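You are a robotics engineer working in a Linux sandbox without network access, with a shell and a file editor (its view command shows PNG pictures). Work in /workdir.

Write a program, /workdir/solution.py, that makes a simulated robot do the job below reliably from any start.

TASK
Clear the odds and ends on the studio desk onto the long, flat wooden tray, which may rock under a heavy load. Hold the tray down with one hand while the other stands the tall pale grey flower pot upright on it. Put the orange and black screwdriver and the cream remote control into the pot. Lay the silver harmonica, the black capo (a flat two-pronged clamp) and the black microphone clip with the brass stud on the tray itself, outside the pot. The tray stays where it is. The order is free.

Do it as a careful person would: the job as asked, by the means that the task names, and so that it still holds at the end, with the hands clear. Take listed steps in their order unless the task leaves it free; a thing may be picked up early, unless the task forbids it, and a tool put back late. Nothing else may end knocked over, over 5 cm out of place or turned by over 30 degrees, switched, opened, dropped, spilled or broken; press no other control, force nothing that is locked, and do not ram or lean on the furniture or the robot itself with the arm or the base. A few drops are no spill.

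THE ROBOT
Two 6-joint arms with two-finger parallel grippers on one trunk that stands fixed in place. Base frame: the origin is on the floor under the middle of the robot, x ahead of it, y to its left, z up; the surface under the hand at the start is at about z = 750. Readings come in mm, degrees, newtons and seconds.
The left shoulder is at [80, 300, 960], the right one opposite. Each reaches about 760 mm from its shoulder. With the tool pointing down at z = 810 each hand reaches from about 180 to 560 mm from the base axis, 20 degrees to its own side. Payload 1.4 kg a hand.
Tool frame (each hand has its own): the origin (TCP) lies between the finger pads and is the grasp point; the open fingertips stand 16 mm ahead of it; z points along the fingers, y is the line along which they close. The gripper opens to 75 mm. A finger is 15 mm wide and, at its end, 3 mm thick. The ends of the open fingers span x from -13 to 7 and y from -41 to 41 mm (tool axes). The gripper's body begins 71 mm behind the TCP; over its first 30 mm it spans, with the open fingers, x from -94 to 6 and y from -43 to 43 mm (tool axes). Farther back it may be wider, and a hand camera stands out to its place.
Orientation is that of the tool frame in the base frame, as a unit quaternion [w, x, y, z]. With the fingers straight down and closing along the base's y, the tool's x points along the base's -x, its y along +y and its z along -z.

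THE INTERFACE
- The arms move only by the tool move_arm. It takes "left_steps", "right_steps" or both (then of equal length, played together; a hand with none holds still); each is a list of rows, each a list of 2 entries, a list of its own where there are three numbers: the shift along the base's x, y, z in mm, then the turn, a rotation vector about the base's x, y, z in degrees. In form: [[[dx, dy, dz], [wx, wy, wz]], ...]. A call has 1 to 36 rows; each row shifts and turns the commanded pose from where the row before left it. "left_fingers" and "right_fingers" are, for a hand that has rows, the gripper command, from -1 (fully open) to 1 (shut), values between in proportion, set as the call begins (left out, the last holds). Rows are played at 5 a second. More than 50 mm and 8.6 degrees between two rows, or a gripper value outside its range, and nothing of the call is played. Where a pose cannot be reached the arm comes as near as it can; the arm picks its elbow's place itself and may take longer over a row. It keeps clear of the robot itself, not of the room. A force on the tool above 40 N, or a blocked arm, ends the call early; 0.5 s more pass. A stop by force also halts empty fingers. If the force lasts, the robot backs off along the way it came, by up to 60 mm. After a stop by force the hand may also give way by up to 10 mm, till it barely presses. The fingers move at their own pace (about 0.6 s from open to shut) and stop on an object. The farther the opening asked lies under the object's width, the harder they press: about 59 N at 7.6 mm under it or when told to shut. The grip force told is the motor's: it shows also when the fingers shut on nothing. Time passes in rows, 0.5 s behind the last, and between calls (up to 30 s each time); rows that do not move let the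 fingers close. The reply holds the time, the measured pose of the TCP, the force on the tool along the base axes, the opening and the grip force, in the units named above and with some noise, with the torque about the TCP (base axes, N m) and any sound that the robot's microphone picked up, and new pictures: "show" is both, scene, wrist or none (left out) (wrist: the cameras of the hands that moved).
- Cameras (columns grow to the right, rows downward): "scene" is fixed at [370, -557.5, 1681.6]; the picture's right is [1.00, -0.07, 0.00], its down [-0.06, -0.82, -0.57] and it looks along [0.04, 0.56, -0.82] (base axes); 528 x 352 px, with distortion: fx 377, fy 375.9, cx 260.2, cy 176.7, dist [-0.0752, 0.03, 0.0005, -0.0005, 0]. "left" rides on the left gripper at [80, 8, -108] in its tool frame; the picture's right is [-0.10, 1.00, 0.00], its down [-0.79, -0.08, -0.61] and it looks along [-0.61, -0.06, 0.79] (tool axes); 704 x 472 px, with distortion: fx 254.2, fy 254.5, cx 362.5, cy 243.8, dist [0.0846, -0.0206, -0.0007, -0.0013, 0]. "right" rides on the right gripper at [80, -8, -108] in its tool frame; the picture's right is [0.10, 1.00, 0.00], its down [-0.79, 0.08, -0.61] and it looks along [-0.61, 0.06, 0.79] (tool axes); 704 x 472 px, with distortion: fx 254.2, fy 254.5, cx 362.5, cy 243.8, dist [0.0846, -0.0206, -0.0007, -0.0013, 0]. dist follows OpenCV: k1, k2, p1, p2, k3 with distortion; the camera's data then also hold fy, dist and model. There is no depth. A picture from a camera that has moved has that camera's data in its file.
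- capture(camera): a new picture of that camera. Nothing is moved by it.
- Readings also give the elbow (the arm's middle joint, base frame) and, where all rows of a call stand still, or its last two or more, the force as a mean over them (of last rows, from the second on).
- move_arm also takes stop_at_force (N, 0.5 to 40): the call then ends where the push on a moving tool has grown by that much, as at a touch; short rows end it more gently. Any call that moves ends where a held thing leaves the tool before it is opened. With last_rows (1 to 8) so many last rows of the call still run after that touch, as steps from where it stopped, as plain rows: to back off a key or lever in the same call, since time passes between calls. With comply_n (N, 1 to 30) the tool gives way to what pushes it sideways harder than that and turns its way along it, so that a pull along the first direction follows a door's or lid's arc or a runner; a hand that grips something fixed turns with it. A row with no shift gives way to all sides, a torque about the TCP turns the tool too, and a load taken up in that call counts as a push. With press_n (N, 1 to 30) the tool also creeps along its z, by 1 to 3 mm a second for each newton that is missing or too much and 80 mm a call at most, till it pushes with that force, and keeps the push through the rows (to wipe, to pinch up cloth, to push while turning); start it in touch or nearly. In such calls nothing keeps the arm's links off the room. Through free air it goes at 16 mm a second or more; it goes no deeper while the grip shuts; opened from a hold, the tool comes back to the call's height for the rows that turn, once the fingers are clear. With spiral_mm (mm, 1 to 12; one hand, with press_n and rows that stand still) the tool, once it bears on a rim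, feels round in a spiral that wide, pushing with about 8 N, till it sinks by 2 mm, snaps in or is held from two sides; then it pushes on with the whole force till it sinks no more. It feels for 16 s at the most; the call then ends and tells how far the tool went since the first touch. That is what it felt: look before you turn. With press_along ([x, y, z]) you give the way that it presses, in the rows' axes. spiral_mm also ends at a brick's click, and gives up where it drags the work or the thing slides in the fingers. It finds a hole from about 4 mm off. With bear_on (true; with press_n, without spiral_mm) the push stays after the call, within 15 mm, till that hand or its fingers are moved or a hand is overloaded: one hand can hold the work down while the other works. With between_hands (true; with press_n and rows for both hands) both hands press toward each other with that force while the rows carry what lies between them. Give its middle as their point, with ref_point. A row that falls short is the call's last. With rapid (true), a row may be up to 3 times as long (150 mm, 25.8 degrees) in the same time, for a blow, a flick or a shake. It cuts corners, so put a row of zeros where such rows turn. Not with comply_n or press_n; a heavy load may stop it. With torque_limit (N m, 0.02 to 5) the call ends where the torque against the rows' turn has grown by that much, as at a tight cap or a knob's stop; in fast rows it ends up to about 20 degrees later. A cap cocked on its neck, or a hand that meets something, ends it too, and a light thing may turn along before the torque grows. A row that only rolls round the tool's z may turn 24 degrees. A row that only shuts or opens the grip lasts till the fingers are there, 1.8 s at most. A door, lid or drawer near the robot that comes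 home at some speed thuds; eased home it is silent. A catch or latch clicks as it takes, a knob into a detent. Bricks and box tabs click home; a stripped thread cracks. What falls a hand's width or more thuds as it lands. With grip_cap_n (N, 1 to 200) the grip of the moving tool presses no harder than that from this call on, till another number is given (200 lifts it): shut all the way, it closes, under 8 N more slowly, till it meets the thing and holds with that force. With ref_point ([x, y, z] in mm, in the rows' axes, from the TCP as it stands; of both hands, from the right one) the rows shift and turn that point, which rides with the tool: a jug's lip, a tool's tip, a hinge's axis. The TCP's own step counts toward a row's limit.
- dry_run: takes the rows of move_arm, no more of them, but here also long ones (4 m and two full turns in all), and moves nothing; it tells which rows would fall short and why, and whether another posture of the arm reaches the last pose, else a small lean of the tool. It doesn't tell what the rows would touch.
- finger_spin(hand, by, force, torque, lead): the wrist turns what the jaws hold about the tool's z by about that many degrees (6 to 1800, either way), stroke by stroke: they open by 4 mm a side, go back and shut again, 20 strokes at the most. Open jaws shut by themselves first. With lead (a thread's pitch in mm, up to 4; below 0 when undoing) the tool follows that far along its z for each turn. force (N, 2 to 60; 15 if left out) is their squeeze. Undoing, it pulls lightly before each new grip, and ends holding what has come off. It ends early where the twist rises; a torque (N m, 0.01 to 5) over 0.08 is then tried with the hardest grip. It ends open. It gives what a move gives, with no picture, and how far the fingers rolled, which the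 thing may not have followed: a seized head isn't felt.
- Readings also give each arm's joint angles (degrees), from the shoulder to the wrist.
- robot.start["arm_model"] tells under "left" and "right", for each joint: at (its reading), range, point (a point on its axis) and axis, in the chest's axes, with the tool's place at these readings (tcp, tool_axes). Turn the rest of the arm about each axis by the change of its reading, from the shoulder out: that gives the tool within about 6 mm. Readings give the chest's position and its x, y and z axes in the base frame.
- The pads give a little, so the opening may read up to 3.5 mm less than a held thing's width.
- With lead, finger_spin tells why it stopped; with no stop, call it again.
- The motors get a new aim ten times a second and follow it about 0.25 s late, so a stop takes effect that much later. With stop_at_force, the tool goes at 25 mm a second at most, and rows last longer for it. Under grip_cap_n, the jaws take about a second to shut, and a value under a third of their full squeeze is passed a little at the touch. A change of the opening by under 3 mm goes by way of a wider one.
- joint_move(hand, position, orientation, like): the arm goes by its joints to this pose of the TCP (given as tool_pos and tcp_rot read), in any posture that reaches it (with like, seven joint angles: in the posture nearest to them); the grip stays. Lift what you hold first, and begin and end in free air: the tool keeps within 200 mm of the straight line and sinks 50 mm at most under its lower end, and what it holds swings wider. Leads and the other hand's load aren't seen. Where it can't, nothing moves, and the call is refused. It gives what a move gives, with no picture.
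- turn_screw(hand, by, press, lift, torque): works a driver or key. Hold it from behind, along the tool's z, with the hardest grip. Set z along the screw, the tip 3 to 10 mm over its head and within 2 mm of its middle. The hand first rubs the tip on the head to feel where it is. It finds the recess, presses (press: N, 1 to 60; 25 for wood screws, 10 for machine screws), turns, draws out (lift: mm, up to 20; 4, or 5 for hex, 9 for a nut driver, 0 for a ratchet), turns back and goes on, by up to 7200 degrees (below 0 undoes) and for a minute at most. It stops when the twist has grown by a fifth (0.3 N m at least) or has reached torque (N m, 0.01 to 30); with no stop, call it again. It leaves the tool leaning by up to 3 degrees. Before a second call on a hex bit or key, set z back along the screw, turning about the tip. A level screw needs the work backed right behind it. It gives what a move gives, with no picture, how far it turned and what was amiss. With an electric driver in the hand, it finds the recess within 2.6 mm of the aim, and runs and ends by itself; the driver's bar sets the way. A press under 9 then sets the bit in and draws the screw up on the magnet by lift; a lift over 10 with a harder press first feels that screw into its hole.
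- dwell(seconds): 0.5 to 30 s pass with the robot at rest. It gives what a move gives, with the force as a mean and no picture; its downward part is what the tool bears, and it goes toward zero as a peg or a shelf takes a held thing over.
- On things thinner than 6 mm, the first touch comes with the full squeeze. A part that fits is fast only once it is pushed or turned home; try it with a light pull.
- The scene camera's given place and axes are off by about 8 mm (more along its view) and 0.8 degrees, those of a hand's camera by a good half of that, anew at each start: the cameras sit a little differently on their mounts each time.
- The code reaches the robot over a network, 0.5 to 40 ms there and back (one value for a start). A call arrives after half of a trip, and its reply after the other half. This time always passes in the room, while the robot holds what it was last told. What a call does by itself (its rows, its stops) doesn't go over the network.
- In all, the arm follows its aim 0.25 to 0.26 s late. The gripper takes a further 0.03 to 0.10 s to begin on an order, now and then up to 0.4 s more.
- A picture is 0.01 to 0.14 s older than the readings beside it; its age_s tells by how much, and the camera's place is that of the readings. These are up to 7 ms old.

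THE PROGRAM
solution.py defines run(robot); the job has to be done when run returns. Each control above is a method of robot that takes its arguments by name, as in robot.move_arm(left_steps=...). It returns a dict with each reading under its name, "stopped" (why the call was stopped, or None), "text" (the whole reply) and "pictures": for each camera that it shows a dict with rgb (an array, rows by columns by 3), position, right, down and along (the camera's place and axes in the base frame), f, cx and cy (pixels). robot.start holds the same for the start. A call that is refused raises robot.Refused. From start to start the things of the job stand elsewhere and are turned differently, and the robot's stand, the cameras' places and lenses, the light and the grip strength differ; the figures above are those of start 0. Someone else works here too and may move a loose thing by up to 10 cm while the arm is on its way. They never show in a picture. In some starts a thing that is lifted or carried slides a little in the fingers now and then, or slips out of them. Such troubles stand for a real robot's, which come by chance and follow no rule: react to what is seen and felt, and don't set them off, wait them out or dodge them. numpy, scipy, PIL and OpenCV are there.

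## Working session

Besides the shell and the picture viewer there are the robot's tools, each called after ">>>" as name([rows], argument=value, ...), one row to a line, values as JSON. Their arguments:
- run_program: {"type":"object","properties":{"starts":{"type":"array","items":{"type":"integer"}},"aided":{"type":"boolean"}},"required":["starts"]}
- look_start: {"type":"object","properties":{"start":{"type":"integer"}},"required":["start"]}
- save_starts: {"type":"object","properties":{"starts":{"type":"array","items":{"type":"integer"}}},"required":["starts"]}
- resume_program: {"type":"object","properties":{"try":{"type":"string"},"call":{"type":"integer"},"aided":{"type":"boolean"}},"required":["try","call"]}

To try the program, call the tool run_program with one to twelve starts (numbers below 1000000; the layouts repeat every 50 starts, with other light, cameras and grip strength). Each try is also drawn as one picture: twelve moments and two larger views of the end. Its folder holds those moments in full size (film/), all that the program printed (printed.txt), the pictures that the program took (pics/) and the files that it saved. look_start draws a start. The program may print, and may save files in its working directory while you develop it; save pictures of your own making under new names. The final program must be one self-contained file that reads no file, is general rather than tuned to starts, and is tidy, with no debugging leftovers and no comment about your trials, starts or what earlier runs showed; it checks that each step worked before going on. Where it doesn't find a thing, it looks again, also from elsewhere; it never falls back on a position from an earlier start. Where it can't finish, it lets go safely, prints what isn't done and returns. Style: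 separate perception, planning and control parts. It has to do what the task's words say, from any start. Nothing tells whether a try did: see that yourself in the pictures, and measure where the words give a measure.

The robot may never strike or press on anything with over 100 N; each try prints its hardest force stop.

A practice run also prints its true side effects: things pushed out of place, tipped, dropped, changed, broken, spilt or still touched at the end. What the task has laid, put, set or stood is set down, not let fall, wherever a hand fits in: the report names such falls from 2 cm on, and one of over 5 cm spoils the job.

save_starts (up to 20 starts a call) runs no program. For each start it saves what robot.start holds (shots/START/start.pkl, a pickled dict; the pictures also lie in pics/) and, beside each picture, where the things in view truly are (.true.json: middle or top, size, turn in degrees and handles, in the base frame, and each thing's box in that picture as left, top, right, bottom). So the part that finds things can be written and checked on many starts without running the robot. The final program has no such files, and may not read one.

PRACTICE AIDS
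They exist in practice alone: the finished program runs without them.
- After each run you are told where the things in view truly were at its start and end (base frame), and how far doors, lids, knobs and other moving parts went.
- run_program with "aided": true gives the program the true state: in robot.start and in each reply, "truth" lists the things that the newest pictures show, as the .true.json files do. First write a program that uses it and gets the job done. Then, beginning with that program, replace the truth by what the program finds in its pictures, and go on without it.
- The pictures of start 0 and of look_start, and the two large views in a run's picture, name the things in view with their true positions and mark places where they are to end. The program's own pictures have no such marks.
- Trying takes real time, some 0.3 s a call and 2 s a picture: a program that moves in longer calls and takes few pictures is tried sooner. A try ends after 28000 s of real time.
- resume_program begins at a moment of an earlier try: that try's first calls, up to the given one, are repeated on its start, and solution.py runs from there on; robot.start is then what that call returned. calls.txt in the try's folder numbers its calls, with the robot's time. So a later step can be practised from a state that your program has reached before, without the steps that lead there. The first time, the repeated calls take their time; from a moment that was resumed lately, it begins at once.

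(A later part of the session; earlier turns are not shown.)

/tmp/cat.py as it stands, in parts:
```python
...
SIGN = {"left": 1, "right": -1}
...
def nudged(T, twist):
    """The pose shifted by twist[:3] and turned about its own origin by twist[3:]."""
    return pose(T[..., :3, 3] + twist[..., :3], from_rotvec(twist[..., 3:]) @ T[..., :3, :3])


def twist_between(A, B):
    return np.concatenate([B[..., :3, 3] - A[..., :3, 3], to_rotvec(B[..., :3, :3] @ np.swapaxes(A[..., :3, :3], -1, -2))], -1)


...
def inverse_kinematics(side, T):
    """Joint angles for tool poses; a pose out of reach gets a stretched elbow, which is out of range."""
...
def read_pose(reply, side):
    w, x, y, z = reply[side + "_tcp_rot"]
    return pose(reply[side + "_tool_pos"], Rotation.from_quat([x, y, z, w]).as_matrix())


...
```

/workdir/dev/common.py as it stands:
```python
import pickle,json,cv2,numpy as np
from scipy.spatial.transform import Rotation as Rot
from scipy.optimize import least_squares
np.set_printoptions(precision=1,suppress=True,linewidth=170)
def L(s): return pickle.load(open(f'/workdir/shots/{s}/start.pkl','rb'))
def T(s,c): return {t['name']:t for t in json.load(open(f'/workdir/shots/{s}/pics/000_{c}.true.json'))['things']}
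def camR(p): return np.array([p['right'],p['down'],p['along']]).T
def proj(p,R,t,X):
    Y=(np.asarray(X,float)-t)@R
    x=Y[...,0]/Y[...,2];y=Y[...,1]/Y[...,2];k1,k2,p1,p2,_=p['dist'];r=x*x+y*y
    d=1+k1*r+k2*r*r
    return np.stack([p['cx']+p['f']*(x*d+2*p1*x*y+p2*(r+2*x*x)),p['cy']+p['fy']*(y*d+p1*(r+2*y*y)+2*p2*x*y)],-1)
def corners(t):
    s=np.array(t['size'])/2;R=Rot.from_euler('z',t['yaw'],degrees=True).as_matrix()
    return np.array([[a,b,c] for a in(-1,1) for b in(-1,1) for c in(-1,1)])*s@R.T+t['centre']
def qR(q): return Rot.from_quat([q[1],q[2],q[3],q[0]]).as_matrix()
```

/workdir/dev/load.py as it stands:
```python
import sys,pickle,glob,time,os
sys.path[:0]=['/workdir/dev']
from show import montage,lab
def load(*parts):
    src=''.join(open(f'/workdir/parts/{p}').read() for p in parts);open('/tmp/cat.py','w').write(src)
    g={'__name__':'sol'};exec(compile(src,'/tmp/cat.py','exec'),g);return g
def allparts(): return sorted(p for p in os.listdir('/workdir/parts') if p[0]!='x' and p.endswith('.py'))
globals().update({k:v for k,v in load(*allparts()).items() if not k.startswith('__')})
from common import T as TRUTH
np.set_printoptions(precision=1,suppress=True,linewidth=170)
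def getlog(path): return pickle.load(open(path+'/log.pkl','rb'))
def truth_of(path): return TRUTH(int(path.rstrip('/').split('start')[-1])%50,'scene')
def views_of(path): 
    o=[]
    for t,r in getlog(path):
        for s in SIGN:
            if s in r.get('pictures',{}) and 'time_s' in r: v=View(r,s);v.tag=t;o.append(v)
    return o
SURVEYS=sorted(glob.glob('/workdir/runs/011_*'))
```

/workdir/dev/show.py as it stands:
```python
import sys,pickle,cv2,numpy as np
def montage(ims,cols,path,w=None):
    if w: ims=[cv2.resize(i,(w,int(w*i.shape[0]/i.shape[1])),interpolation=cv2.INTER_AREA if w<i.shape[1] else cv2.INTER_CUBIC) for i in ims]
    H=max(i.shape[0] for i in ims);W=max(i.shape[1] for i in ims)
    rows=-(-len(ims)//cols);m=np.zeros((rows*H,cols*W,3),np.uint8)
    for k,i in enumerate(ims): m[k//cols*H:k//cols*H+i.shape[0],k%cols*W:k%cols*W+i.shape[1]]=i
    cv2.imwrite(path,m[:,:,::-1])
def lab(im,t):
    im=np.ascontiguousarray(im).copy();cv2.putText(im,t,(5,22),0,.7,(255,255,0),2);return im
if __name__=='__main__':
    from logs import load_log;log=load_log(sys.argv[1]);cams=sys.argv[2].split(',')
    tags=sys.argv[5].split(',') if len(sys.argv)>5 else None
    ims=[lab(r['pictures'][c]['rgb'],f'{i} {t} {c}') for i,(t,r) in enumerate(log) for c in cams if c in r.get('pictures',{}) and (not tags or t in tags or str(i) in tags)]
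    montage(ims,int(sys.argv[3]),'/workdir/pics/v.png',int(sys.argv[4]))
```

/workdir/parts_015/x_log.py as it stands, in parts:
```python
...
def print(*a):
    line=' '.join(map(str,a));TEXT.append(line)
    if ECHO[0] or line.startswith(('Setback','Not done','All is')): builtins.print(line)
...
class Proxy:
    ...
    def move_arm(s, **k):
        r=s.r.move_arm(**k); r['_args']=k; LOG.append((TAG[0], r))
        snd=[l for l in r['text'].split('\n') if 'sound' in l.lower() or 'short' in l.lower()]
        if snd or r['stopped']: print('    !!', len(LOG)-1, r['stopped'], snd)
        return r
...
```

View /workdir/start0/pics/000_scene.png

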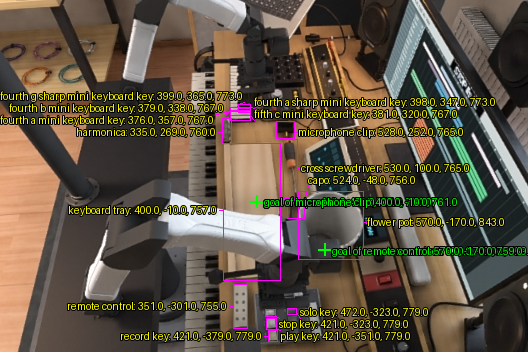

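```bash
cd /workdir/dev && export OMP_NUM_THREADS=1 OPENBLAS_NUM_THREADS=1 && cat > lagq.py <<'EOF'
# joint lag (command - reading) after each call, from the rows sent
from load import *
def lags(run):
    log=getlog(run);cmd={s:read_pose(log[0][1],s) for s in SIGN};out=[]
    for i,(t,r) in enumerate(log[1:],1):
        for s in SIGN:
            rows=r['_args'].get(s+'_steps')
            if rows is None: continue
            for u,v in rows: cmd[s]=nudged(cmd[s],np.r_[u,v])
            T=read_pose(r,s)
            if r['stopped']: cmd[s]=T
            q=inverse_kinematics(s,T);qc=inverse_kinematics(s,cmd[s]);out.append((i,t,s,q,qc-q,twist_between(T,cmd[s]),r))
    return out
if __name__=='__main__':
    a,b=map(int,sys.argv[2:4])
    for i,t,s,q,d,tw,r in lags(sys.argv[1]):
        if a<=i<=b: print(i,t,s[0],q,d,tw,np.array(r[s+'_joint angles']),np.array(r[s+'_ft_force']))
EOF
python lagq.py ../runs/015_start39 42 82; python - <<'EOF'
import pickle
L=pickle.load(open('/workdir/runs/015_start39/log.pkl','rb'))
for k in (60,61,65): print(L[k][1]['text'][:900]);print()
EOF
```

```text
42 park l [ -6.7   3.2 119.9  51.6  88.6  -9.6] [ 0.1 -0.2 -0.2 -0.1 -0.1  0.6] [ 1.8 -0.9  1.6 -0.1 -0.5  0.5] [ -6.7   3.2   0.  119.8  51.7  88.7  -9.5] [3.8 0.2 0.9]
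43 approach r [ 32.9  60.2  55.8  18.8  79.2 -16.9] [ 0.5  1.1 -1.3  0.8  0.6 -0.2] [-1.9  3.6 -5.3 -0.8  0.2  0.2] [ 32.9  60.3   0.   55.7  19.   79.2 -16.9] [-7.6 -4.5  0.3]
44 park r [  2.1 -18.  132.1  57.4  91.5  -2.6] [-0.2 -0.3  0.1  0.6  0.3  0. ] [-2.6 -1.6  0.8 -0.3  0.3 -0.3] [  2.1 -17.9   0.  132.   57.5  91.5  -2.6] [-1.4  1.2 -0.9]
45 approach l [ 20.3  65.7  38.2  55.5  63.6 -68.3] [ 0.1  1.5 -1.6  0.7 -0.7 -0.3] [-0.3 -2.6 -5.6 -0.4  0.6 -0.5] [ 20.2  65.8   0.   38.1  55.6  63.5 -68.3] [-7.8  3.1  0.2]
46 pick_up l [ 20.3  70.2  42.1  49.4  62.5 -69.8] [ 0.3  1.  -0.8 -0.5 -0.2 -0. ] [ 1.1 -4.  -4.5 -0.3 -0.2 -0.3] [ 20.3  70.    0.   42.5  49.2  62.6 -69.8] [-7.3  2.4 -0.4]
47 pick_up l [ 20.3  70.7  42.6  48.1  62.5 -69.5] [ 0.2  1.9  0.3 -2.2  0.3  0.2] [  0.2  -1.6 -18.2   0.2   0.    0. ] [ 20.3  70.5   0.   42.8  48.   62.6 -69.4] [-1.8  2.   5.4]
48 pick_up l [ 20.4  70.7  43.   45.9  62.6 -69.2] [ 0.1  1.9 -0.  -0.   0.2 -0. ] [ -6.2   1.2 -18.5   0.8   1.6  -0.1] [ 20.4  70.5   0.   43.2  45.7  62.6 -69.2] [-2.5  1.   3.9]
49 pick_up l [ 20.2  69.2  37.   53.7  62.5 -69.7] [-0.  -0.6 -1.8  1.  -0.2  0.1] [ 4.2 -2.2 15.  -0.7 -1.2  0. ] [ 20.2  69.3   0.   36.9  53.8  62.5 -69.7] [-2.8  1.6 -2.9]
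50 transfer l [ 41.7  52.3  66.2  44.6 114.1  36.2] [ 0.2 -1.4  0.5 -0.2  0.6  0.3] [ 1.2 -1.3 10.5 -0.5 -1.3  0.2] [ 41.7  52.1   0.   66.4  44.4 114.1  36.2] [ 5.6 -5.2 -1.6]
51 set_down l [ 41.8  53.4  70.6  38.7 114.8  36.4] [ 0.2  0.5  0.3 -0.5  0.6  0.2] [-1.2  0.6 -5.2  0.6 -0.1  0.1] [ 41.8  53.4   0.   70.4  38.9 114.9  36.4] [ 0.1 -0.1  1.9]
52 set_down l [ 41.8  54.5  72.   35.8 115.1  36.4] [ 0.1  1.2 -0.  -0.5  0.  -0.3] [-2.1  0.5 -9.8  0.6  0.6 -0.4] [ 41.8  54.5   0.   71.9  35.9 115.1  36.4] [-1.7  1.8  2.4]
53 set_down l [ 41.9  54.5  71.8  36.1 115.   36.4] [ 0.1 -0.1  0.2 -0.4  0.1 -0.1] [ 0.1 -1.   0.3 -0.  -0.3 -0.2] [ 41.9  54.5   0.   71.8  36.1 115.1  36.4] [-4.3  5.   1.1]
54 set_down l [ 41.9  54.4  72.2  35.6 115.4  36.4] [ 0.1  0.  -0.2  0.1 -0.2 -0.2] [-0.3 -1.5  0.8 -0.1  0.1 -0.3] [ 41.9  54.4   0.   72.1  35.7 115.3  36.4] [ 2.4 -0.3 -0.8]
55 set_down l [ 41.6  49.3  66.8  46.1 115.3  36.2] [ 0.  -1.1 -0.1  0.   0.  -0.1] [ 1.9 -1.9  9.7 -0.7 -0.9 -0.1] [ 41.6  49.2   0.   67.   45.9 115.3  36.2] [ 1.5 -2.  -3.6]
56 set_down l [ 41.6  49.3  66.8  46.1 115.3  36.1] [ 0.  -1.1 -0.2  0.1  0.   0. ] [ 2.  -1.7  9.9 -0.8 -0.9  0. ] [ 41.6  49.3   0.   67.   45.9 115.3  36.2] [ 0.2  0.4 -2.4]
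57 hold_tray l [16.  60.1 46.6 72.9 89.4 13.2] [ 0.2  0.9 -0.4  0.1 -0.7 -0. ] [-1.6 -3.  -4.9 -0.5  0.8 -0.2] [16.  60.2  0.  46.4 73.  89.4 13.2] [-7.5  1.8 -0.6]
58 hold_tray l [16.5 63.3 52.9 64.  88.9 13.8] [ 0.1  1.1  0.1 -0.2 -0.8 -0. ] [-3.9 -2.1 -8.6 -0.5  1.2 -0.1] [16.5 63.2  0.  53.3 63.8 88.8 13.8] [0.7 0.3 0.5]
59 hold_tray l [16.2 64.2 53.7 62.7 88.5 13.6] [ 0.   1.8  0.7 -1.8 -0.5 -0.3] [ -2.6  -0.4 -17.3  -0.2   0.8  -0.3] [16.2 64.2  0.  53.6 62.7 88.5 13.5] [ 5.1 -1.5  6.3]
60 hold_tray l [16.2 64.  54.1 62.3 88.5 13.5] [ 0.   2.   0.3 -1.4 -0.4 -0.3] [ -2.6  -0.4 -16.9  -0.1   0.9  -0.3] [16.1 64.1  0.  54.  62.4 88.4 13.5] [ 5.1 -1.4  8.2]
61 approach r [11.4 50.8 42.9 34.3 92.5 -3.4] [ 0.2 -0.6  2.  -0.6  0.1 -0.1] [-3.6  1.  -6.  -0.3  0.8  0.2] [11.3 50.7  0.  43.3 34.  92.4 -3.4] [-13.   -1.8  -3.6]
62 pick_up r [11.5 52.  57.9 20.8 92.4 -3.2] [ 0.1 -0.2  0.   0.  -0.4  0.2] [-0.5  2.7  1.4  0.5 -0.   0.3] [11.5 52.   0.  57.8 20.8 92.4 -3.2] [4.3 0.2 1.8]
63 pick_up r [11.7 52.  57.4 20.1 91.4 -2.3] [-0.1 -0.2  0.5  0.6  0.7 -0.6] [-3.2 -4.1 -3.8 -1.1  0.8 -0.2] [11.7 51.9  0.  57.4 20.2 91.3 -2.3] [2.  0.  1.2]
64 pick_up r [11.6 51.6 48.5 29.3 91.9 -2.5] [-0.1 -1.8 -1.8 -4.5 -1.7  1.5] [16.7  8.1 45.7  3.8 -7.5  0.4] [11.6 51.6  0.  48.4 29.3 91.9 -2.6] [ 3.4  0.2 -4.9]
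65 transfer r [14.7 24.8 81.3 15.4 91.9 -0.3] [0. 0. 0. 0. 0. 0.] [0. 0. 0. 0. 0. 0.] [14.7 24.8  0.  81.2 15.5 91.8 -0.3] [-6.1 -1.2 -1.5]
66 recover r [14.7 24.9 80.7 16.2 92.  -0.3] [-0.  -0.1  0.6 -0.5 -0.   0. ] [-0.5 -0.2 -1.9  0.   0.  -0. ] [14.7 24.8  0.  80.9 16.  91.9 -0.4] [-5.  -2.4 -2.6]
67 recover r [14.6 24.9 80.8 15.9 91.8 -0.3] [ 0.1 -0.1  0.5 -0.2  0.2  0. ] [-1.1  0.1 -2.1 -0.1  0.2 -0.1] [14.6 24.9  0.  80.6 16.1 91.8 -0.4] [-3.2 -1.2 -1.5]
68 recover r [14.5 27.  64.1 30.8 91.7 -0.5] [-0.1  0.2 -0.   0.3  0.1 -0.2] [ 0.1 -1.7 -2.8 -0.3  0.4 -0.1] [14.5 27.   0.  64.1 30.9 91.8 -0.5] [-3.2 -1.  -1.4]
69 release_tray l [15.9 61.4 50.8 69.3 88.1 13.2] [-0.  -1.1 -4.2  4.1 -0.1  0. ] [ 4.9 -1.6 26.7 -0.5 -1.2  0.1] [15.9 61.3  0.  50.8 69.3 88.1 13.2] [ 1.2  0.  -1.6]
70 release_tray l [15.8 60.7 47.4 73.2 88.1 13.1] [-0.1 -0.6 -5.1  4.5 -0.2 -0. ] [ 4.4 -1.  26.8 -0.5 -1.2  0.1] [15.8 60.8  0.  47.3 73.3 88.1 13. ] [ 4.8 -0.5 -1.4]
71 park l [ -6.3   3.6 118.8  52.1  88.1  -8.7] [-0.2 -1.8 -2.5  3.7 -0.3 -0.6] [-0.8  0.5 18.  -0.1 -0.5 -0.4] [ -6.2   3.6   0.  118.8  52.1  88.2  -8.7] [ 4.2  0.3 -0.1]
72 seek r [21.7 37.1 51.5 57.1 84.1  7.5] [ 0.2 -0.4  1.1 -0.5 -0.2  0.4] [-2.3  2.1 -1.8  0.3  0.3 -0. ] [21.7 37.   0.  51.5 57.3 84.1  7.5] [-7.1 -2.5 -3.8]
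73 park r [  2.5 -16.9 132.5  57.5  91.4  -1.7] [-1.  -1.7  1.1 -0.3  0.1 -1.2] [-3.2 -4.1  0.  -0.2 -0.9  0.2] [  2.4 -16.8   0.  132.5  57.5  91.4  -1.8] [0.4 0.  1. ]
74 hold_tray l [16.7 60.7 46.4 72.7 88.6 13. ] [-0.2  0.7 -3.9  3.7  0.2  0.2] [ 0.5  1.6 11.3  0.4  0.4  0.3] [16.7 60.6  0.  46.5 72.7 88.6 12.9] [-7.4  2.2 -0.7]
75 hold_tray l [16.2 63.8 52.5 64.  88.9 13.4] [-0.1 -0.8 -0.5  2.   0.1  0.2] [-2.7  2.   9.9  0.3  0.6  0.4] [16.2 63.7  0.  52.6 63.9 88.8 13.4] [-0.1 -0.6  1.8]
76 hold_tray l [16.4 64.2 53.6 62.4 88.7 13.5] [ 0.1 -0.1  0.4  0.4 -0.3  0.2] [-3.8 -1.1 -0.5 -0.1  0.7  0.1] [16.4 64.1  0.  53.9 62.2 88.7 13.4] [-1.6  0.6  4.3]
77 hold_tray l [16.5 64.3 53.7 62.3 88.7 13.5] [ 0.1 -0.1  0.3  0.5 -0.3  0.2] [-3.7 -0.8  0.2 -0.1  0.7  0.1] [16.5 64.1  0.  53.9 62.2 88.7 13.4] [-5.7  1.9  8.5]
78 approach r [ 8.1 41.6 55.3 37.1 89.9 -5.7] [ 0.5 -0.8  1.5 -0.9  0.2 -0.3] [-2.2  3.6  0.1 -0.3 -0.3  0.5] [ 8.2 41.5  0.  55.4 37.1 90.  -5.7] [-6.3 -0.4 -0.9]
79 pick_up r [ 9.8 41.7 69.6 23.5 90.9 -4.8] [ 0.2 -0.7  1.8 -1.2  0.1  0.1] [-2.8  0.9 -1.9 -0.  -0.2  0. ] [ 9.8 41.7  0.  69.5 23.6 90.8 -4.9] [2.8 0.8 2.1]
80 pick_up r [ 9.7 41.6 69.8 23.2 90.4 -4.3] [ 0.3 -0.7  1.5 -0.9  0.5 -0.5] [-2.9  0.3 -1.6 -0.7 -0.1  0.2] [ 9.7 41.6  0.  69.8 23.3 90.4 -4.3] [3.2 0.3 2.3]
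81 pick_up r [ 9.7 41.  61.2 32.  90.7 -4.8] [-0.  -3.3 -1.8 -4.2 -1.8  1.2] [15.8  8.5 57.9  3.6 -8.9  0.6] [ 9.7 41.   0.  61.2 32.  90.7 -4.8] [-2.3 -1.  -8.3]
82 transfer r [ 17.6   7.3 106.1  21.9  93.6  -2.2] [ 0.2 -3.8 -0.7 -5.8 -1.7  1.8] [16.1 13.3 48.8  5.5 -9.2  0.3] [ 17.6   7.3   0.  106.1  21.9  93.6  -2.2] [ 5.9  2.5 -5. ]
time_s: 216.6
left_tool_pos: [494.9, 158.4, 773.5]
left_tcp_rot: [-0.007, 0.023, 1.0, -0.012]
left_ft_force: [5.1, -1.4, 8.2]
left_mean force: [4.84, -1.63, 8.11]
left_still pressing with: 8
left_wrist_torque: [0.11, -0.03, 0.02]
left_width: 0.0
left_grasp_force: 41.0
left_joint angles: [16.1, 64.1, 0.0, 54.0, 62.4, 88.4, 13.5]
left_elbow: [308.9, 229.9, 1074.6]
right_tool_pos: [238.8, -300.1, 921.9]
right_tcp_rot: [0.073, -0.04, 0.996, -0.013]
right_ft_force: [-0.1, 0.2, -0.4]
right_mean force: [-0.66, 0.32, -0.15]
right_wrist_torque: [0.0, -0.04, 0.01]
right_width: 65.8
right_grasp_force: 0.1
right_joint angles: [2.0, -17.9, 0.0, 132.0, 57.5, 91.5, -2.6]
right_elbow: [0.2, -301.7, 1209.8]
left joints allow a turn about the tool's z of: [130.0, -100.0]
chest position: [-0.0, 0.0, 960.1]
chest axes: [[1.0, 0.0, 0.0002], [0.0, 1.0, 0.0], [-0.0002, 0.0, 1.0]]

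time_s: 220.4
left_tool_pos: [495.0, 158.6, 773.0]
left_tcp_rot: [-0.007, 0.023, 1.0, -0.013]
left_ft_force: [1.2, -0.8, 9.2]
left_still pressing with: 8
left_wrist_torque: [0.12, 0.02, 0.01]
left_width: 0.0
left_grasp_force: 40.7
left_joint angles: [16.1, 64.1, 0.0, 54.0, 62.3, 88.3, 13.5]
left_elbow: [308.9, 229.9, 1074.6]
right_tool_pos: [684.3, -184.6, 988.0]
right_tcp_rot: [0.438, -0.106, 0.893, 0.011]
right_ft_force: [-13.0, -1.8, -3.6]
right_wrist_torque: [0.02, -0.05, 0.03]
right_width: 52.3
right_grasp_force: 0.0
right_joint angles: [11.3, 50.7, 0.0, 43.3, 34.0, 92.4, -3.4]
right_elbow: [280.3, -255.2, 1127.3]
right joints allow a turn about the tool's z of: [120.0, -110.0]
chest position: [-0.1, 0.0, 960.1]
chest axes: [[1.0, 0.0, 0.0002], [0.0, 1.0, 0.0], [-0.0002, 0.0, 1.0]]

time_s: 231.9
left_tool_pos: [495.0, 158.1, 772.9]
left_tcp_rot: [-0.007, 0.023, 1.0, -0.015]
left_ft_force: [-0.8, 0.1, 11.4]
left_still pressing with: 8
left_wrist_torque: [0.08, -0.1, 0.04]
left_width: 0.0
left_grasp_force: 40.5
left_joint angles: [16.1, 64.1, 0.0, 54.1, 62.2, 88.2, 13.5]
left_elbow: [308.1, 230.2, 1074.9]
right_tool_pos: [607.4, -162.2, 1027.0]
right_tcp_rot: [0.487, -0.106, 0.866, 0.047]
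right_ft_force: [-6.1, -1.2, -1.5]
right_wrist_torque: [0.0, -0.01, 0.01]
right_width: 0.0
right_grasp_force: 30.2
right_joint angles: [14.7, 24.8, 0.0, 81.2, 15.5, 91.8, -0.3]
right_elbow: [185.8, -266.6, 1198.7]
right joints allow a turn about the tool's z of: [120.0, -120.0]
chest position: [-0.1, 0.0, 960.1]
chest axes: [[1.0, 0.0, 0.0002], [0.0, 1.0, 0.0], [-0.0002, 0.0, 1.0]]
stopped in row 12 (right hand): the held thing left the tool; the commanded pose is now the measured o
```

```bash
cd /workdir && for r in 25 10; do echo == $r; grep -v ahead runs/015_start$r/debug.txt | grep -n -B7 -A3 -E "slipped|left the tool" | cut -c1-130 | head -60; done
```

```text
== 25
46-plan capo -110.0 left 1.2 w43 o66 skew12 [528 -87 769 y-78 l36 t4] 0.9s
47-    32 approach l t102 [528 -90 839 y-78 l36 t4] e [ 0.3 -3.  10.3 -0.6 -0.5 -0.5] w 65.8 b [ 1 -3  2 -9 -3  2]
48-  find capo [527.2 -95.5  -1.1] q0.90 v0 pic 32 own [-0.7  0.8 -1.2  0.2  0.   0.2]
49-    33 pick_up l t104 [529 -88 783 y-79 l36 t4] e [-0.1 -2.7  1.9 -0.6 -0.4 -0.1] w 65.8 b [ 1 -3  2 -9 -3  2]
50-    34 pick_up l t107 [531 -89 771 y-79 l37 t4] e [ 2.  -3.1  8.9 -0.9 -0.7 -0.2] w 65.8 b [ 1 -3  2 -9 -3  2]
51-  touch 1.8
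52-  grip 44.8 of 43
53:    !! 36 stopped in row 10 (left hand): the held thing left the tool; the commanded pose is now the measured one []
54:Setback: stopped in row 10 (left hand): the held thing left the tool; the commanded pose is now the measured one
55-    37 recover l t113 [534 -92 819 y-79 l38 t5] e [ 3.2 -1.2  4.3 -0.5 -0.5  0.1] w 0.0 b [ 1 -3  2 -9 -3  2]
56-    39 recover l t117 [538 -95 875 y-79 l39 t5] e [ 4.3 -2.9  4.7 -0.9 -0.8  0. ] w 30.0 b [ 1 -3 14 -9 -3  1]
57-    40 park l t121 [309 328 896 y0 l4 t0] e [-0.6 -1.8 -3.7 -0.2  0.2 -0. ] w 30.0 b [-2 -6 14 -3 -2  1]
--
61-    42 park r t135 [238 -300 923 y0 l5 t0] e [ 3.2 -0.6  3.1 -0.2 -0.4  0.3] w 75.1 b [ 6  7 -7  3  2  3]
62-    43 approach l t140 [514 -117 826 y-52 l41 t-4] e [-1.3  2.5 -2.4  0.2  0.6  0.1] w 66.1 b [ 0 -5 10 -5 -2  0]
63-  find capo [ 518.2 -128.7   36.8] q0.89 v0 pic 43 own [-0.5  0.6 -1.4  0.1  0.1  0.1]
64-    44 pick_up l t142 [515 -115 782 y-53 l42 t-3] e [ 0.5  2.4  1.1  0.  -0.3 -0.1] w 66.1 b [ 0 -5 10 -5 -2  0]
65-    45 pick_up l t144 [517 -118 769 y-53 l42 t-3] e [ 1.8 -0.4  7.4 -0.4 -0.5 -0.1] w 66.1 b [ 0 -5 10 -5 -2  0]
66-  touch 0.3
67-  grip 42.6 of 43
68:    !! 47 stopped in row 9 (left hand): the held thing left the tool; the commanded pose is now the measured one []
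69:Setback: stopped in row 9 (left hand): the held thing left the tool; the commanded pose is now the measured one
70-    48 recover l t150 [517 -115 809 y-53 l42 t-3] e [-0.6  1.3 -3.1  0.1  0.2 -0. ] w 0.0 b [ 0 -5 10 -5 -2  0]
71-    50 recover l t154 [517 -113 865 y-53 l42 t-3] e [-0.2  2.8 -5.   0.4  0.4 -0.2] w 30.3 b [ 0 -8  6 -5 -2  0]
72-    51 park l t158 [311 333 901 y0 l5 t0] e [ 1.2  3.9  1.6  0.  -0.6  0.4] w 30.3 b [ 4 -8  7 -3 -1  4]
== 10
36-    23 approach r t134 [554 -66 829 y76 l5 t-11] e [ 2.  -3.  -1.  -0.4  0.5 -0.1] w 49.7 b [ -3  -1  15 -12  -2  -1]
37-  find capo [580.3 -42.2  -2.4] q0.82 v0 pic 23 own [-0.   0.   0.8  0.   0.3 -0. ]
38-    24 pick_up r t137 [559 -60 776 y76 l5 t-11] e [-2.7 -4.6 -5.4 -0.1  0.6 -0.1] w 29.9 b [ -3  -1  15 -12  -2  -1]
39-    25 pick_up r t138 [558 -60 772 y76 l5 t-11] e [-3.3 -4.8  9.  -0.7  0.6 -0.1] w 30.2 b [ -3  -1  15 -12  -2  -1]
40-  touch 2.3
41-  grip 8.2 of 9
42-    27 pick_up r t143 [562 -60 809 y76 l5 t-12] e [ 0.7 -2.9 -6.4 -0.2 -0.1 -0.1] w 0.1 b [-3 -1 -5  5 -2 -1]
43:Setback: the capo slipped out
44:    !! 28 stopped in row 1 (right hand): the held thing left the tool; the commanded pose is now the measured one []
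45:Setback: stopped in row 1 (right hand): the held thing left the tool; the commanded pose is now the measured one
46-    29 recover r t144 [561 -60 807 y76 l5 t-12] e [-1.1 -1.1 -2.  -0.2  0.4 -0.1] w 0.1 b [-3 -1 -5  5 -2 -1]
47-    31 recover r t148 [561 -63 857 y76 l5 t-12] e [-0.4 -1.9  2.2 -0.1  0.1 -0. ] w 29.9 b [-3  3 -8  5 -2 -1]
48-Setback: there is no free way for the right arm
```

```bash
cd /workdir && sed -n 30,40p runs/015_start25/calls.txt | cut -c1-200; cat > solution.py <<'EOF'
import numpy as np
Z=[[0,0,0],[0,0,0]]
def run(robot):
    def m(rows,**k):
        r=robot.move_arm(left_steps=rows,**k);print(r['time_s'],r['left_tool_pos'],r['left_width'],r['left_grasp_force'],r['left_ft_force'],r['stopped']);return r
    m([Z]*5,left_fingers=1)
    m([Z]*5)
    m([Z]*5)
    for k in range(6): m([[[0,0,4],[0,0,0]]]*3)
    for k in range(4): m([Z]*8)
    m([Z],show='wrist')
EOF
```

```text
30 95.4 s move_arm
31 96.3 s move_arm
32 101.9 s move_arm
33 104.3 s move_arm
34 107.0 s move_arm
35 108.8 s move_arm
36 112.2 s move_arm
37 113.3 s move_arm
38 114.8 s move_arm
39 116.9 s move_arm
40 121.3 s move_arm
```

>>> resume_program(try="015_start25", call=34)

```text
start 25: the program ran to its end; ended at 128 s after 14 calls; force stops 0; side effects: none; picture: runs/016_start25/film.png
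truly, at the start (base frame, mm): capo middle [524.0, -98.0, 756.0], turned -90.0 degrees; keyboard tray middle [400.0, -60.0, 757.0], turned -90.0 degrees; flower pot middle [570.0, -220.0, 843.0], turned -90.0 degrees; cross screwdriver middle [530.0, 50.0, 765.0], turned -90.0 degrees; remote control middle [334.0, -376.0, 755.0], turned -15.0 degrees; harmonica middle [335.0, 219.0, 760.0], turned -90.0 degrees; microphone clip middle [406.0, 204.0, 765.0], turned 99.0 degrees; fourth a sharp mini keyboard key middle [398.0, 297.0, 773.0], turned to -0.0 degrees (shut 0.0, open 3.0); fourth g sharp mini keyboard key middle [399.0, 315.0, 773.0], turned to -0.0 degrees (shut 0.0, open 3.0); fourth f sharp mini keyboard key middle [400.0, 333.0, 773.0], turned to -0.0 degrees (shut 0.0, open 3.0); fourth a mini keyboard key middle [376.0, 307.0, 767.0], turned to -0.0 degrees (shut 0.0, open 3.0); fourth b mini keyboard key middle [379.0, 288.0, 767.0], turned to -0.0 degrees (shut 0.0, open 3.0); fourth g mini keyboard key middle [376.0, 325.0, 767.0], turned to -0.0 degrees (shut 0.0, open 3.0); fifth c mini keyboard key middle [381.0, 270.0, 767.0], turned to -0.0 degrees (shut 0.0, open 3.0); fourth f mini keyboard key middle [381.0, 344.0, 767.0], turned to -0.0 degrees (shut 0.0, open 3.0); stop key middle [421.0, -373.0, 779.0], slid to -0.0 (shut 0.0, open 3.0)
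truly, at the end (base frame, mm): capo middle [514.0, -132.0, 756.0], turned -62.0 degrees; keyboard tray middle [400.0, -60.0, 757.0], turned -90.0 degrees; flower pot middle [570.0, -220.0, 843.0], turned -90.0 degrees; cross screwdriver middle [530.0, 50.0, 765.0], turned -90.0 degrees; remote control middle [334.0, -376.0, 755.0], turned -15.0 degrees; harmonica middle [413.0, 131.0, 768.0], turned 2.0 degrees; microphone clip middle [425.0, 74.0, 773.0], turned 84.0 degrees; tablet stand middle [611.0, -5.0, 784.0], turned -90.0 degrees; tablet middle [630.0, -5.0, 809.0], turned -90.0 degrees; stage piano tray middle [429.0, 0.0, 649.0], slid to 0.0 (shut 0.0, open 160.0); stop key middle [421.0, -373.0, 779.0], slid to -0.0 (shut 0.0, open 3.0); sixth d sharp piano key middle [306.0, -306.0, 682.0], turned to -0.0 degrees (shut 0.0, open 4.0); sixth c sharp piano key middle [306.0, -283.0, 682.0], turned to -0.0 degrees (shut 0.0, open 4.0); sixth d piano key middle [256.0, -294.0, 668.0], turned to -0.0 degrees (shut 0.0, open 4.0); sixth e piano key middle [264.0, -319.0, 669.0], turned to -0.0 degrees (shut 0.0, open 4.0); sixth f sharp piano key middle [306.0, -353.0, 682.0], turned to -0.0 degrees (shut 0.0, open 4.0)
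truly, parts that move: fourth a sharp mini keyboard key turns from 0 (shut) to 3 (open) degrees: -0 at the start, -0 to -0 on the way, -0 at the end; fourth g sharp mini keyboard key turns from 0 (shut) to 3 (open) degrees: -0 at the start, -0 to -0 on the way, -0 at the end; fourth f sharp mini keyboard key turns from 0 (shut) to 3 (open) degrees: -0 at the start, -0 to -0 on the way, -0 at the end; fourth a mini keyboard key turns from 0 (shut) to 3 (open) degrees: -0 at the start, -0 to -0 on the way, -0 at the end; fourth b mini keyboard key turns from 0 (shut) to 3 (open) degrees: -0 at the start, -0 to -0 on the way, -0 at the end; fourth g mini keyboard key turns from 0 (shut) to 3 (open) degrees: -0 at the start, -0 to -0 on the way, -0 at the end; fifth c mini keyboard key turns from 0 (shut) to 3 (open) degrees: -0 at the start, -0 to -0 on the way, -0 at the end; fourth f mini keyboard key turns from 0 (shut) to 3 (open) degrees: -0 at the start, -0 to -0 on the way, -0 at the end
108.5 [527.2, -98.5, 773.7] 43.8 54.3 [-3.5, 1.7, 2.8] None
110.0 [527.3, -98.5, 773.7] 43.8 55.1 [-3.7, 2.3, 2.5] None
111.5 [527.3, -98.5, 773.7] 43.8 55.0 [-3.6, 2.7, 1.9] None
112.6 [526.1, -97.3, 774.5] 43.8 54.7 [-9.2, 6.0, -0.7] None
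113.7 [523.5, -94.3, 775.4] 43.8 54.8 [0.8, -2.0, -1.8] None
114.8 [518.8, -91.7, 778.8] 43.8 54.9 [-0.5, 0.2, -2.9] None
115.9 [520.3, -91.8, 792.7] 43.8 55.0 [-2.0, 1.3, -3.2] None
117.0 [520.7, -91.9, 804.5] 43.8 54.6 [2.3, -2.2, -3.2] None
119.0 [523.7, -95.3, 827.9] 0.0 42.9 [0.6, -0.6, -0.6] stopped in row 3 (left hand): the held thing left the tool; the commanded pose is now the measured one
121.1 [523.8, -95.4, 828.0] 0.0 42.6 [0.6, -1.2, 0.1] None
123.2 [523.8, -95.4, 828.0] 0.0 42.2 [0.4, 0.4, 0.2] None
125.3 [523.8, -95.4, 828.0] 0.0 42.5 [-0.4, -0.8, -0.3] None
127.5 [523.8, -95.4, 828.1] 0.0 42.3 [-0.1, -0.4, -0.1] None
128.2 [523.8, -95.4, 828.1] 0.0 42.8 [-0.2, 1.1, 0.3] None
```

```bash
cd /workdir && tail -n +121 runs/015_start39/debug.txt | grep -v ahead | cut -c1-120; for r in runs/01[345]_*; do echo $r; grep -E "find|Setback" $r/debug.txt | awk '{$1=$1};1' | sed -E 's/ own.*//; s/find //' | tr '\n' ';' | sed -E 's/ +/ /g' | cut -c1-1100; echo; done
```

```text
    82 transfer r t276 [483 -183 966 y14 l41 t0] e [-1.9 -0.9 -1.7 -1.   0.6  0.3] w 9.3 b [  2 -14   6  -7  -2   2]
    83 set_down r t278 [485 -183 938 y13 l41 t0] e [ 0.2 -0.9  3.1 -0.3  0.  -0.1] w 9.3 b [  2 -14   6  -7  -2   2]
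    84 set_down r t280 [486 -181 927 y14 l42 t0] e [ 1.4  1.2 11.8  0.3 -0.7  0.2] w 9.3 b [  2 -14   6  -7  -2   2]
  touch 4.6
    85 set_down r t282 [484 -181 926 y14 l42 t0] e [-1.6 -0.6 -0.9 -0.   0.1 -0. ] w 9.3 b [  2 -11  11  -7   1  -6]
    87 set_down r t286 [484 -182 986 y14 l42 t0] e [-0.8 -0.2 -0.9 -0.1 -0.3  0.2] w 45.2 b [  2 -11   4  -1   1  -6]
  find pot [ 476.6 -124.1    0. ] q0.64 v0 pic 88 own [-0.8 -0.1 -0.7 -0.   0.1 -0. ]
    89 release_tray l t291 [496 159 815 y0 l0 t0] e [  0.6   2.  -20.5  -0.1   0.6   0.1] w 0.0 b [-1  5 10 -4 -1 -1]
    90 release_tray l t292 [495 160 832 y0 l0 t0] e [-0.7  1.1 -2.9  0.1  0.2 -0.1] w 0.0 b [-1  4  5  0 -1 -1]
plan remote -140.0 right 2.0 w34 o48 skew0 [413 -276 768 y110 l12 t-4] 7.0s
    91 park l t300 [310 329 908 y0 l5 t0] e [ 0.2 -0.2  8.3 -0.3 -0.5 -0.1] w 0.0 b [ -1   4  14 -15  -1  -1]
    92 approach r t307 [416 -276 831 y111 l10 t-4] e [ 2.6  0.7  3.  -0.7 -1.   0.5] w 50.2 b [ 2 -6  3 -1 -2 -6]
  find remote [ 427.6 -312.2  109.6] q0.75 v0 pic 92 own [ 0.2  0.   0.9 -0.  -0.  -0.2]
    93 pick_up r t310 [414 -275 780 y110 l11 t-4] e [ 0.1  1.7 -0.5 -0.2 -0.6  0.5] w 48.0 b [ 2 -6  3 -1 -2 -6]
    94 pick_up r t312 [415 -274 765 y110 l11 t-4] e [ 0.8  2.1  4.2 -0.2 -0.8  0.5] w 47.9 b [ 2 -6  3 -1 -2 -6]
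  touch -3.2
  grip 37.6 of 34
    96 pick_up r t320 [415 -273 809 y110 l11 t-4] e [ 0.5  1.2 -1.  -0.1 -0.3  0.7] w 33.8 b [ 0 -7  1  4 -3 -6]
    97 transfer r t332 [485 -113 1066 y28 l83 t-3] e [-2.4 -1.1 -0.4 -0.9  0.5  0.1] w 33.8 b [  0  -7   3 -13  -3   1]
    98 lower_into_pot r t334 [484 -109 1043 y28 l84 t-3] e [ 0.1  0.1  3.4 -0.  -0.6  0.2] w 33.8 b [  0  -7   3 -13  -3
    99 lower_into_pot r t336 [478 -104 1001 y28 l85 t-3] e [-0.2  0.5  3.2  0.3 -0.7  0.2] w 32.8 b [  0  -7   3 -13  -3
    100 lower_into_pot r t337 [472 -99 961 y28 l85 t-3] e [-0.3  1.6  4.9  0.2 -0.8  0.1] w 32.8 b [  0  -7   3 -13  -3 
    102 lower_into_pot r t341 [473 -99 1027 y28 l86 t-3] e [ 0.7 -0.4  6.2  0.7 -1.2 -0.2] w 50.2 b [ 0 -7  2  0 -4  1]
    103 look_into_pot r t347 [485 -166 1016 y-99 l-14 t12] e [-0.3  2.7  0.9  1.  -0.3  0.6] w 75.1 b [ 0 -5 -2  6  2  4
  find pot [ 475.6 -123.6    0. ] q0.93 v0 pic 103 own [-0.1 -0.   0.  -0.   0.  -0. ]
plan screwdriver -140.0 left 2.0 w32 o58 skew0 [630 149 777 y-85 l12 t20] 2.4s
    104 park r t355 [236 -300 921 y0 l4 t0] e [ 1.1 -0.1  1.1 -0.1  0.2 -0.7] w 75.1 b [  0 -10   3   3   2  -3]
    105 approach l t359 [635 148 837 y-85 l13 t19] e [ 4.4 -0.3  1.  -1.5 -0.1 -0.5] w 58.5 b [  5   4  25 -20  11  -1]
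  find screwdriver [632.6 222.3  93.7] q0.83 v0 pic 105 own [ 3.3  0.3  0.4 -0.   0.1 -0. ]
plan screwdriver -140.0 left 1.8 w32 o58 skew0 [634 166 777 y-86 l0 t24] 2.3s
    106 approach l t363 [634 164 833 y-86 l0 t23] e [-0.1 -1.9 -3.6 -0.3  0.6 -0.7] w 58.5 b [  5  -3  32 -25  18   4]
  find screwdriver [631.8 223.   93.7] q0.83 v0 pic 106 own [ 1.8  0.1 -0.6 -0.  -0.1 -0.1]
    107 pick_up l t365 [628 167 789 y-86 l0 t23] e [-4.6 -0.  -0.2 -0.2  0.3 -0.3] w 58.5 b [  5  -3  32 -25  18   4]
    108 pick_up l t368 [629 169 781 y-86 l0 t23] e [-3.7  2.3 10.6 -0.1  0.2  0.1] w 58.4 b [  5  -3  32 -25  18   4]
  touch 3.7
  grip 32.4 of 32
    110 pick_up l t372 [633 170 822 y-86 l0 t24] e [-1.3  1.9 -4.8  0.1  0.3  0.1] w 32.4 b [  5  -4  25 -20  18   4]
    111 transfer l t380 [488 -130 1131 y-55 l83 t-1] e [ 3.7 -2.4 -1.3 -1.1 -0.3  1.4] w 32.4 b [ 5 -9 25 -2  2  1]
    112 lower_into_pot l t382 [475 -123 1087 y-57 l82 t-1] e [-2.7  0.5 -2.9 -0.4  0.2 -0. ] w 32.4 b [ 5 -9 25 -2  2  1
    113 lower_into_pot l t384 [466 -120 1048 y-57 l82 t-1] e [-4.9  0.8  1.4 -0.4  0.1 -0.3] w 32.4 b [ 5 -9 25 -2  2  1
    114 lower_into_pot l t386 [458 -115 1004 y-57 l82 t0] e [-5.8  1.6  0.4 -0.3  0.1 -0.2] w 32.4 b [ 5 -9 25 -2  2  1]
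    115 lower_into_pot l t387 [449 -109 961 y-57 l82 t-1] e [-8.3  3.9 -0.  -0.2  0.2 -0.4] w 32.4 b [ 5 -9 25 -2  2  1]
    117 lower_into_pot l t391 [447 -107 1023 y-57 l83 t0] e [-3.5  4.  -2.8 -0.   0.1 -0.2] w 48.3 b [ 5 -9  8  7  2  0]
    118 park l t396 [305 326 910 y0 l5 t0] e [-4.8 -3.  10.8 -0.1 -1.  -0.3] w 48.3 b [ 1  7  8 -3  4 -1]
    119 look_into_pot r t399 [507 -170 989 y-71 l-10 t12] e [-0.8  1.7  4.6 -0.1 -0.3  0.4] w 75.1 b [ 0 -8  3  2  1 -1]
  find pot [ 476.6 -125.6    0. ] q0.76 v0 pic 119 own [ 0.7  0.  -0.1  0.  -0.1  0. ]
    120 park r t403 [233 -299 917 y0 l5 t0] e [-1.8  0.4 -2.6 -0.2 -0.1 -0.4] w 75.1 b [-3 -8  3  2  1 -7]
All is done.
runs/013_start5

runs/014_start1

runs/014_start3

runs/014_start4

runs/014_start9

runs/015_start1
pot [ 618.5 -222. 0. ] q0.72 v0;screwdriver [580.9 45. 268.8] q0.67 v0;clip [504. 206. -2.] q0.73 v0;capo [ 573. -104. 0.8] q0.60 v0;remote [ 375.8 -353.2 80.4] q0.75 v0;harmonica [395.2 198.1 -17.9] q0.67 v0;tablet [687. 1. 0.] q0.92 v0;harmonica [421.9 190.6 -16.5] q0.67 v0 pic 8;harmonica [430.9 188.2 165.4] q0.67 v0 pic 9;harmonica [386.6 200.4 162. ] q0.68 v0 pic 10;harmonica [407.9 193.5 162.9] q0.68 v0 pic 11;Setback: stopped in row 12 (left hand): the force on the tool passed its limit at 40 N (the readings are from after the stop); the commanded pose is now the measured one;harmonica [402.7 199.4 161.3] q0.71 v0 pic 17;harmonica [405.9 197.7 162.6] q0.68 v0 pic 18;Setback: the fingers met something on the way down;harmonica [392.8 206.5 162. ] q0.75 v0 pic 24;harmonica [409.3 196.4 162. ] q0.68 v0 pic 25;Setback: the fingers met something on the way down;harmonica [402.6 202.3 162.7] q0.76 v0 pic 31;harmonica [407.8 201.1 162.6] q0.68 v0 pic 32;Setback: the fingers met something on the way down;harmonica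 [394. 204.9 162.7] q0.74 v0 pic 38;harmonica [409. 202.3 -18.5] q0.68 v

runs/015_start10
pot [ 617. -171.5 0. ] q0.79 v0;screwdriver [575. 95.5 269.5] q0.75 v0;clip [496.2 260.3 -2.3] q0.81 v0;capo [571. -50. -2.4] q0.81 v0;remote [ 382.9 -316.8 89.5] q0.88 v0;harmonica None;tablet [683.5 37. 0. ] q0.94 v0;harmonica [671.4 165.2 29.4] q0.59 v0 pic 8;clip [497.6 258.7 0.7] q0.88 v0 pic 10;clip [456.4 169. 0.7] q0.87 v0 pic 21;capo [580.3 -42.2 -2.4] q0.82 v0 pic 23;Setback: the capo slipped out;Setback: stopped in row 1 (right hand): the held thing left the tool; the commanded pose is now the measured one;Setback: there is no free way for the right arm;Setback: there is no free way for the right arm;Setback: there is no free way for the right arm;Setback: there is no free way for the right arm;Setback: there is no free way for the right arm;Setback: there is no free way for the right arm;pot [ 610.5 -149. 0. ] q0.66 v0 pic 32;pot [ 622. -164.5 0. ] q0.82 v0 pic 38;pot [ 483.9 -117.7 0. ] q0.59 v0 pic 48;Setback: the pot is not on the tray;pot [ 495.5 -323. 0. ] q0.69 v0 pic 52;pot None pic 58;Setback: the pot is no longer where it was;pot [ 447.5 -297. 0. ] q0.54 v0 pic 6

runs/015_start25
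pot [ 572. -219.5 0. ] q0.78 v0;screwdriver [531.8 49.8 269.5] q0.79 v0;clip [407.8 198.2 192. ] q0.77 v0;capo [526.5 -97. 0. ] q0.87 v0;remote [ 337.2 -376.1 75. ] q0.89 v0;harmonica [337.4 218.9 92. ] q0.80 v0;tablet [643.5 -7.5 0. ] q0.96 v0;harmonica [338.1 219.6 92. ] q0.76 v0 pic 8;harmonica [ 415.8 135.1 -175.7] q0.77 v0 pic 19;clip [408.6 201.4 190.4] q0.84 v0 pic 20;clip [427.8 71.5 175.2] q0.89 v0 pic 31;capo [527.2 -95.5 -1.1] q0.90 v0 pic 32;Setback: stopped in row 10 (left hand): the held thing left the tool; the commanded pose is now the measured one;capo [ 519. -131. 36.8] q0.85 v0 pic 41;capo [ 518.2 -128.7 36.8] q0.89 v0 pic 43;Setback: stopped in row 9 (left hand): the held thing left the tool; the commanded pose is now the measured one;capo [ 527.6 -130.1 28.9] q0.84 v0 pic 52;capo [ 525.9 -130.1 27.6] q0.89 v0 pic 54;capo [419.6 -14.9 94.6] q0.90 v0 pic 65;pot [ 582.5 -222. 0. ] q0.87 v0 pic 70;pot None pic 80;pot [ 501.5 -175. 0. ] q0.52 v0 pic 84;Setback: the pot is not on the tray;pot [ 463. -129. 0.] q0.75 v0 pic 85;pot None pic 91;Setback: the pot is no longe

runs/015_start36
pot [ 673. -221. 0.] q0.69 v0;screwdriver [633. 47.4 270.5] q0.68 v0;clip [658.8 207.8 252. ] q0.60 v0;capo [631. -98. -1.6] q0.74 v0;remote [ 439. -366.3 89.5] q0.83 v0;harmonica [440. 217. 90.7] q0.73 v0;tablet [740. -8.5 0. ] q0.89 v0;clip [656.2 209.5 256.6] q0.88 v0 pic 8;Setback: the fingers met something on the way down;clip [657.1 212.1 258. ] q0.88 v0 pic 14;clip [658.1 213.5 256.6] q0.89 v0 pic 15;Setback: the fingers met something on the way down;clip [656.7 211.9 256. ] q0.87 v0 pic 21;clip [657.8 210.1 257.4] q0.89 v0 pic 22;Setback: the fingers met something on the way down;clip [658. 211.7 258. ] q0.86 v0 pic 28;clip [657.4 212.7 256.6] q0.90 v0 pic 29;Setback: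 the fingers met something on the way down;clip [658.8 212.9 260. ] q0.78 v0 pic 35;clip [657.4 209.2 255.6] q0.88 v0 pic 36;Setback: the fingers met something on the way down;clip [669.2 210.3 260. ] q0.85 v0 pic 42;clip [671.1 208.5 255.4] q0.87 v0 pic 43;Setback: the fingers met something on the way down;harmonica [440. 217. 90.7] q0.73 v0 pic 49;harmonica [508.1 79.5 91.7] q0.72 v0 pic 60;capo [631. -96.5 -1.

runs/015_start39
pot [ 669. -120.5 0. ] q0.78 v0;screwdriver [626.8 219.6 94.3] q0.62 v0;clip [518.9 292.5 -5. ] q0.80 v0;capo [625. 0. -1.6] q0.86 v0;remote [ 427.6 -312.2 110.4] q0.80 v0;harmonica [437.9 319.9 88.1] q0.71 v0;tablet [736. 87. 0.] q0.95 v0;clip [520.4 291.6 -3.4] q0.87 v0 pic 8;clip [450.6 183.4 -4.5] q0.86 v0 pic 19;capo [625.7 -0.7 -1.6] q0.83 v0 pic 20;Setback: the fingers did not shut on the capo;capo [588.3 58.6 331.8] q0.66 v1 pic 28;harmonica [436.3 318.5 90. ] q0.74 v0 pic 30;harmonica [461.4 79.9 60. ] q0.71 v0 pic 41;capo [588.9 56.3 -10.5] q0.78 v0 pic 43;capo [587.8 54.1 -11.6] q0.88 v0 pic 45;capo [478.8 -4.3 98.4] q0.91 v0 pic 56;pot [ 675.5 -119. 0. ] q0.74 v0 pic 61;Setback: stopped in row 12 (right hand): the held thing left the tool; the commanded pose is now the measured one;pot [ 627. -147. 0.] q0.80 v0 pic 72;pot [ 627. -144. 0.] q0.78 v0 pic 78;pot [ 476.6 -124.1 0. ] q0.64 v0 pic 88;remote [ 427.6 -312.2 109.6] q0.75 v0 pic 92;pot [ 475.6 -123.6 0. ] q0.93 v0 pic 103;screwdriver [632.6 222.3 93.7] q0.83 v0 pic 105;screwdriver [631.8 223. 93.7] q0.83 v0 pic 106;

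runs/015_start44
pot [ 617.5 -119. 0. ] q0.76 v0;screwdriver [575.5 149.4 269.1] q0.76 v0;clip [615.7 290. 162.3] q0.76 v1;capo [570.5 2. -1.6] q0.87 v0;remote [ 389.7 -312.7 76.9] q0.88 v0;harmonica [405.1 314.9 182.6] q0.77 v0;tablet [681.5 89. 0. ] q0.95 v0;harmonica [407.3 315. 182.6] q0.81 v0 pic 8;Setback: stopped in row 1 (left hand): the force on the tool passed its limit at 40 N (the readings are from after the stop); the commanded pose is now the measured one;harmonica [405.1 317.2 182.6] q0.83 v0 pic 15;harmonica [406. 315.7 182.6] q0.78 v0 pic 16;harmonica [ 462.7 229.5 -179.2] q0.82 v0 pic 27;clip [623.3 290.6 153.9] q0.65 v1 pic 28;clip [459.8 164.5 168.9] q0.85 v1 pic 39;capo [571.3 0.5 -1.6] q0.89 v0 pic 40;capo [468.5 87.5 89.7] q0.91 v0 pic 51;pot [ 623.5 -116.5 0. ] q0.88 v0 pic 56;pot [468.1 -70.5 0. ] q0.82 v0 pic 66;remote [ 389.3 -311.1 76. ] q0.93 v0 pic 70;pot [466.6 -70. 0. ] q0.80 v0 pic 81;screwdriver [577.6 141.2 269.7] q0.87 v0 pic 83;pot [465.6 -66.5 0. ] q0.75 v0 pic 96;
grep: runs/013_start5/debug.txt: No such file or directory
grep: runs/014_start1/debug.txt: No such file or directory
grep: runs/014_start3/debug.txt: No such file or directory
grep: runs/014_start4/debug.txt: No such file or directory
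grep: runs/014_start9/debug.txt: No such file or directory
```

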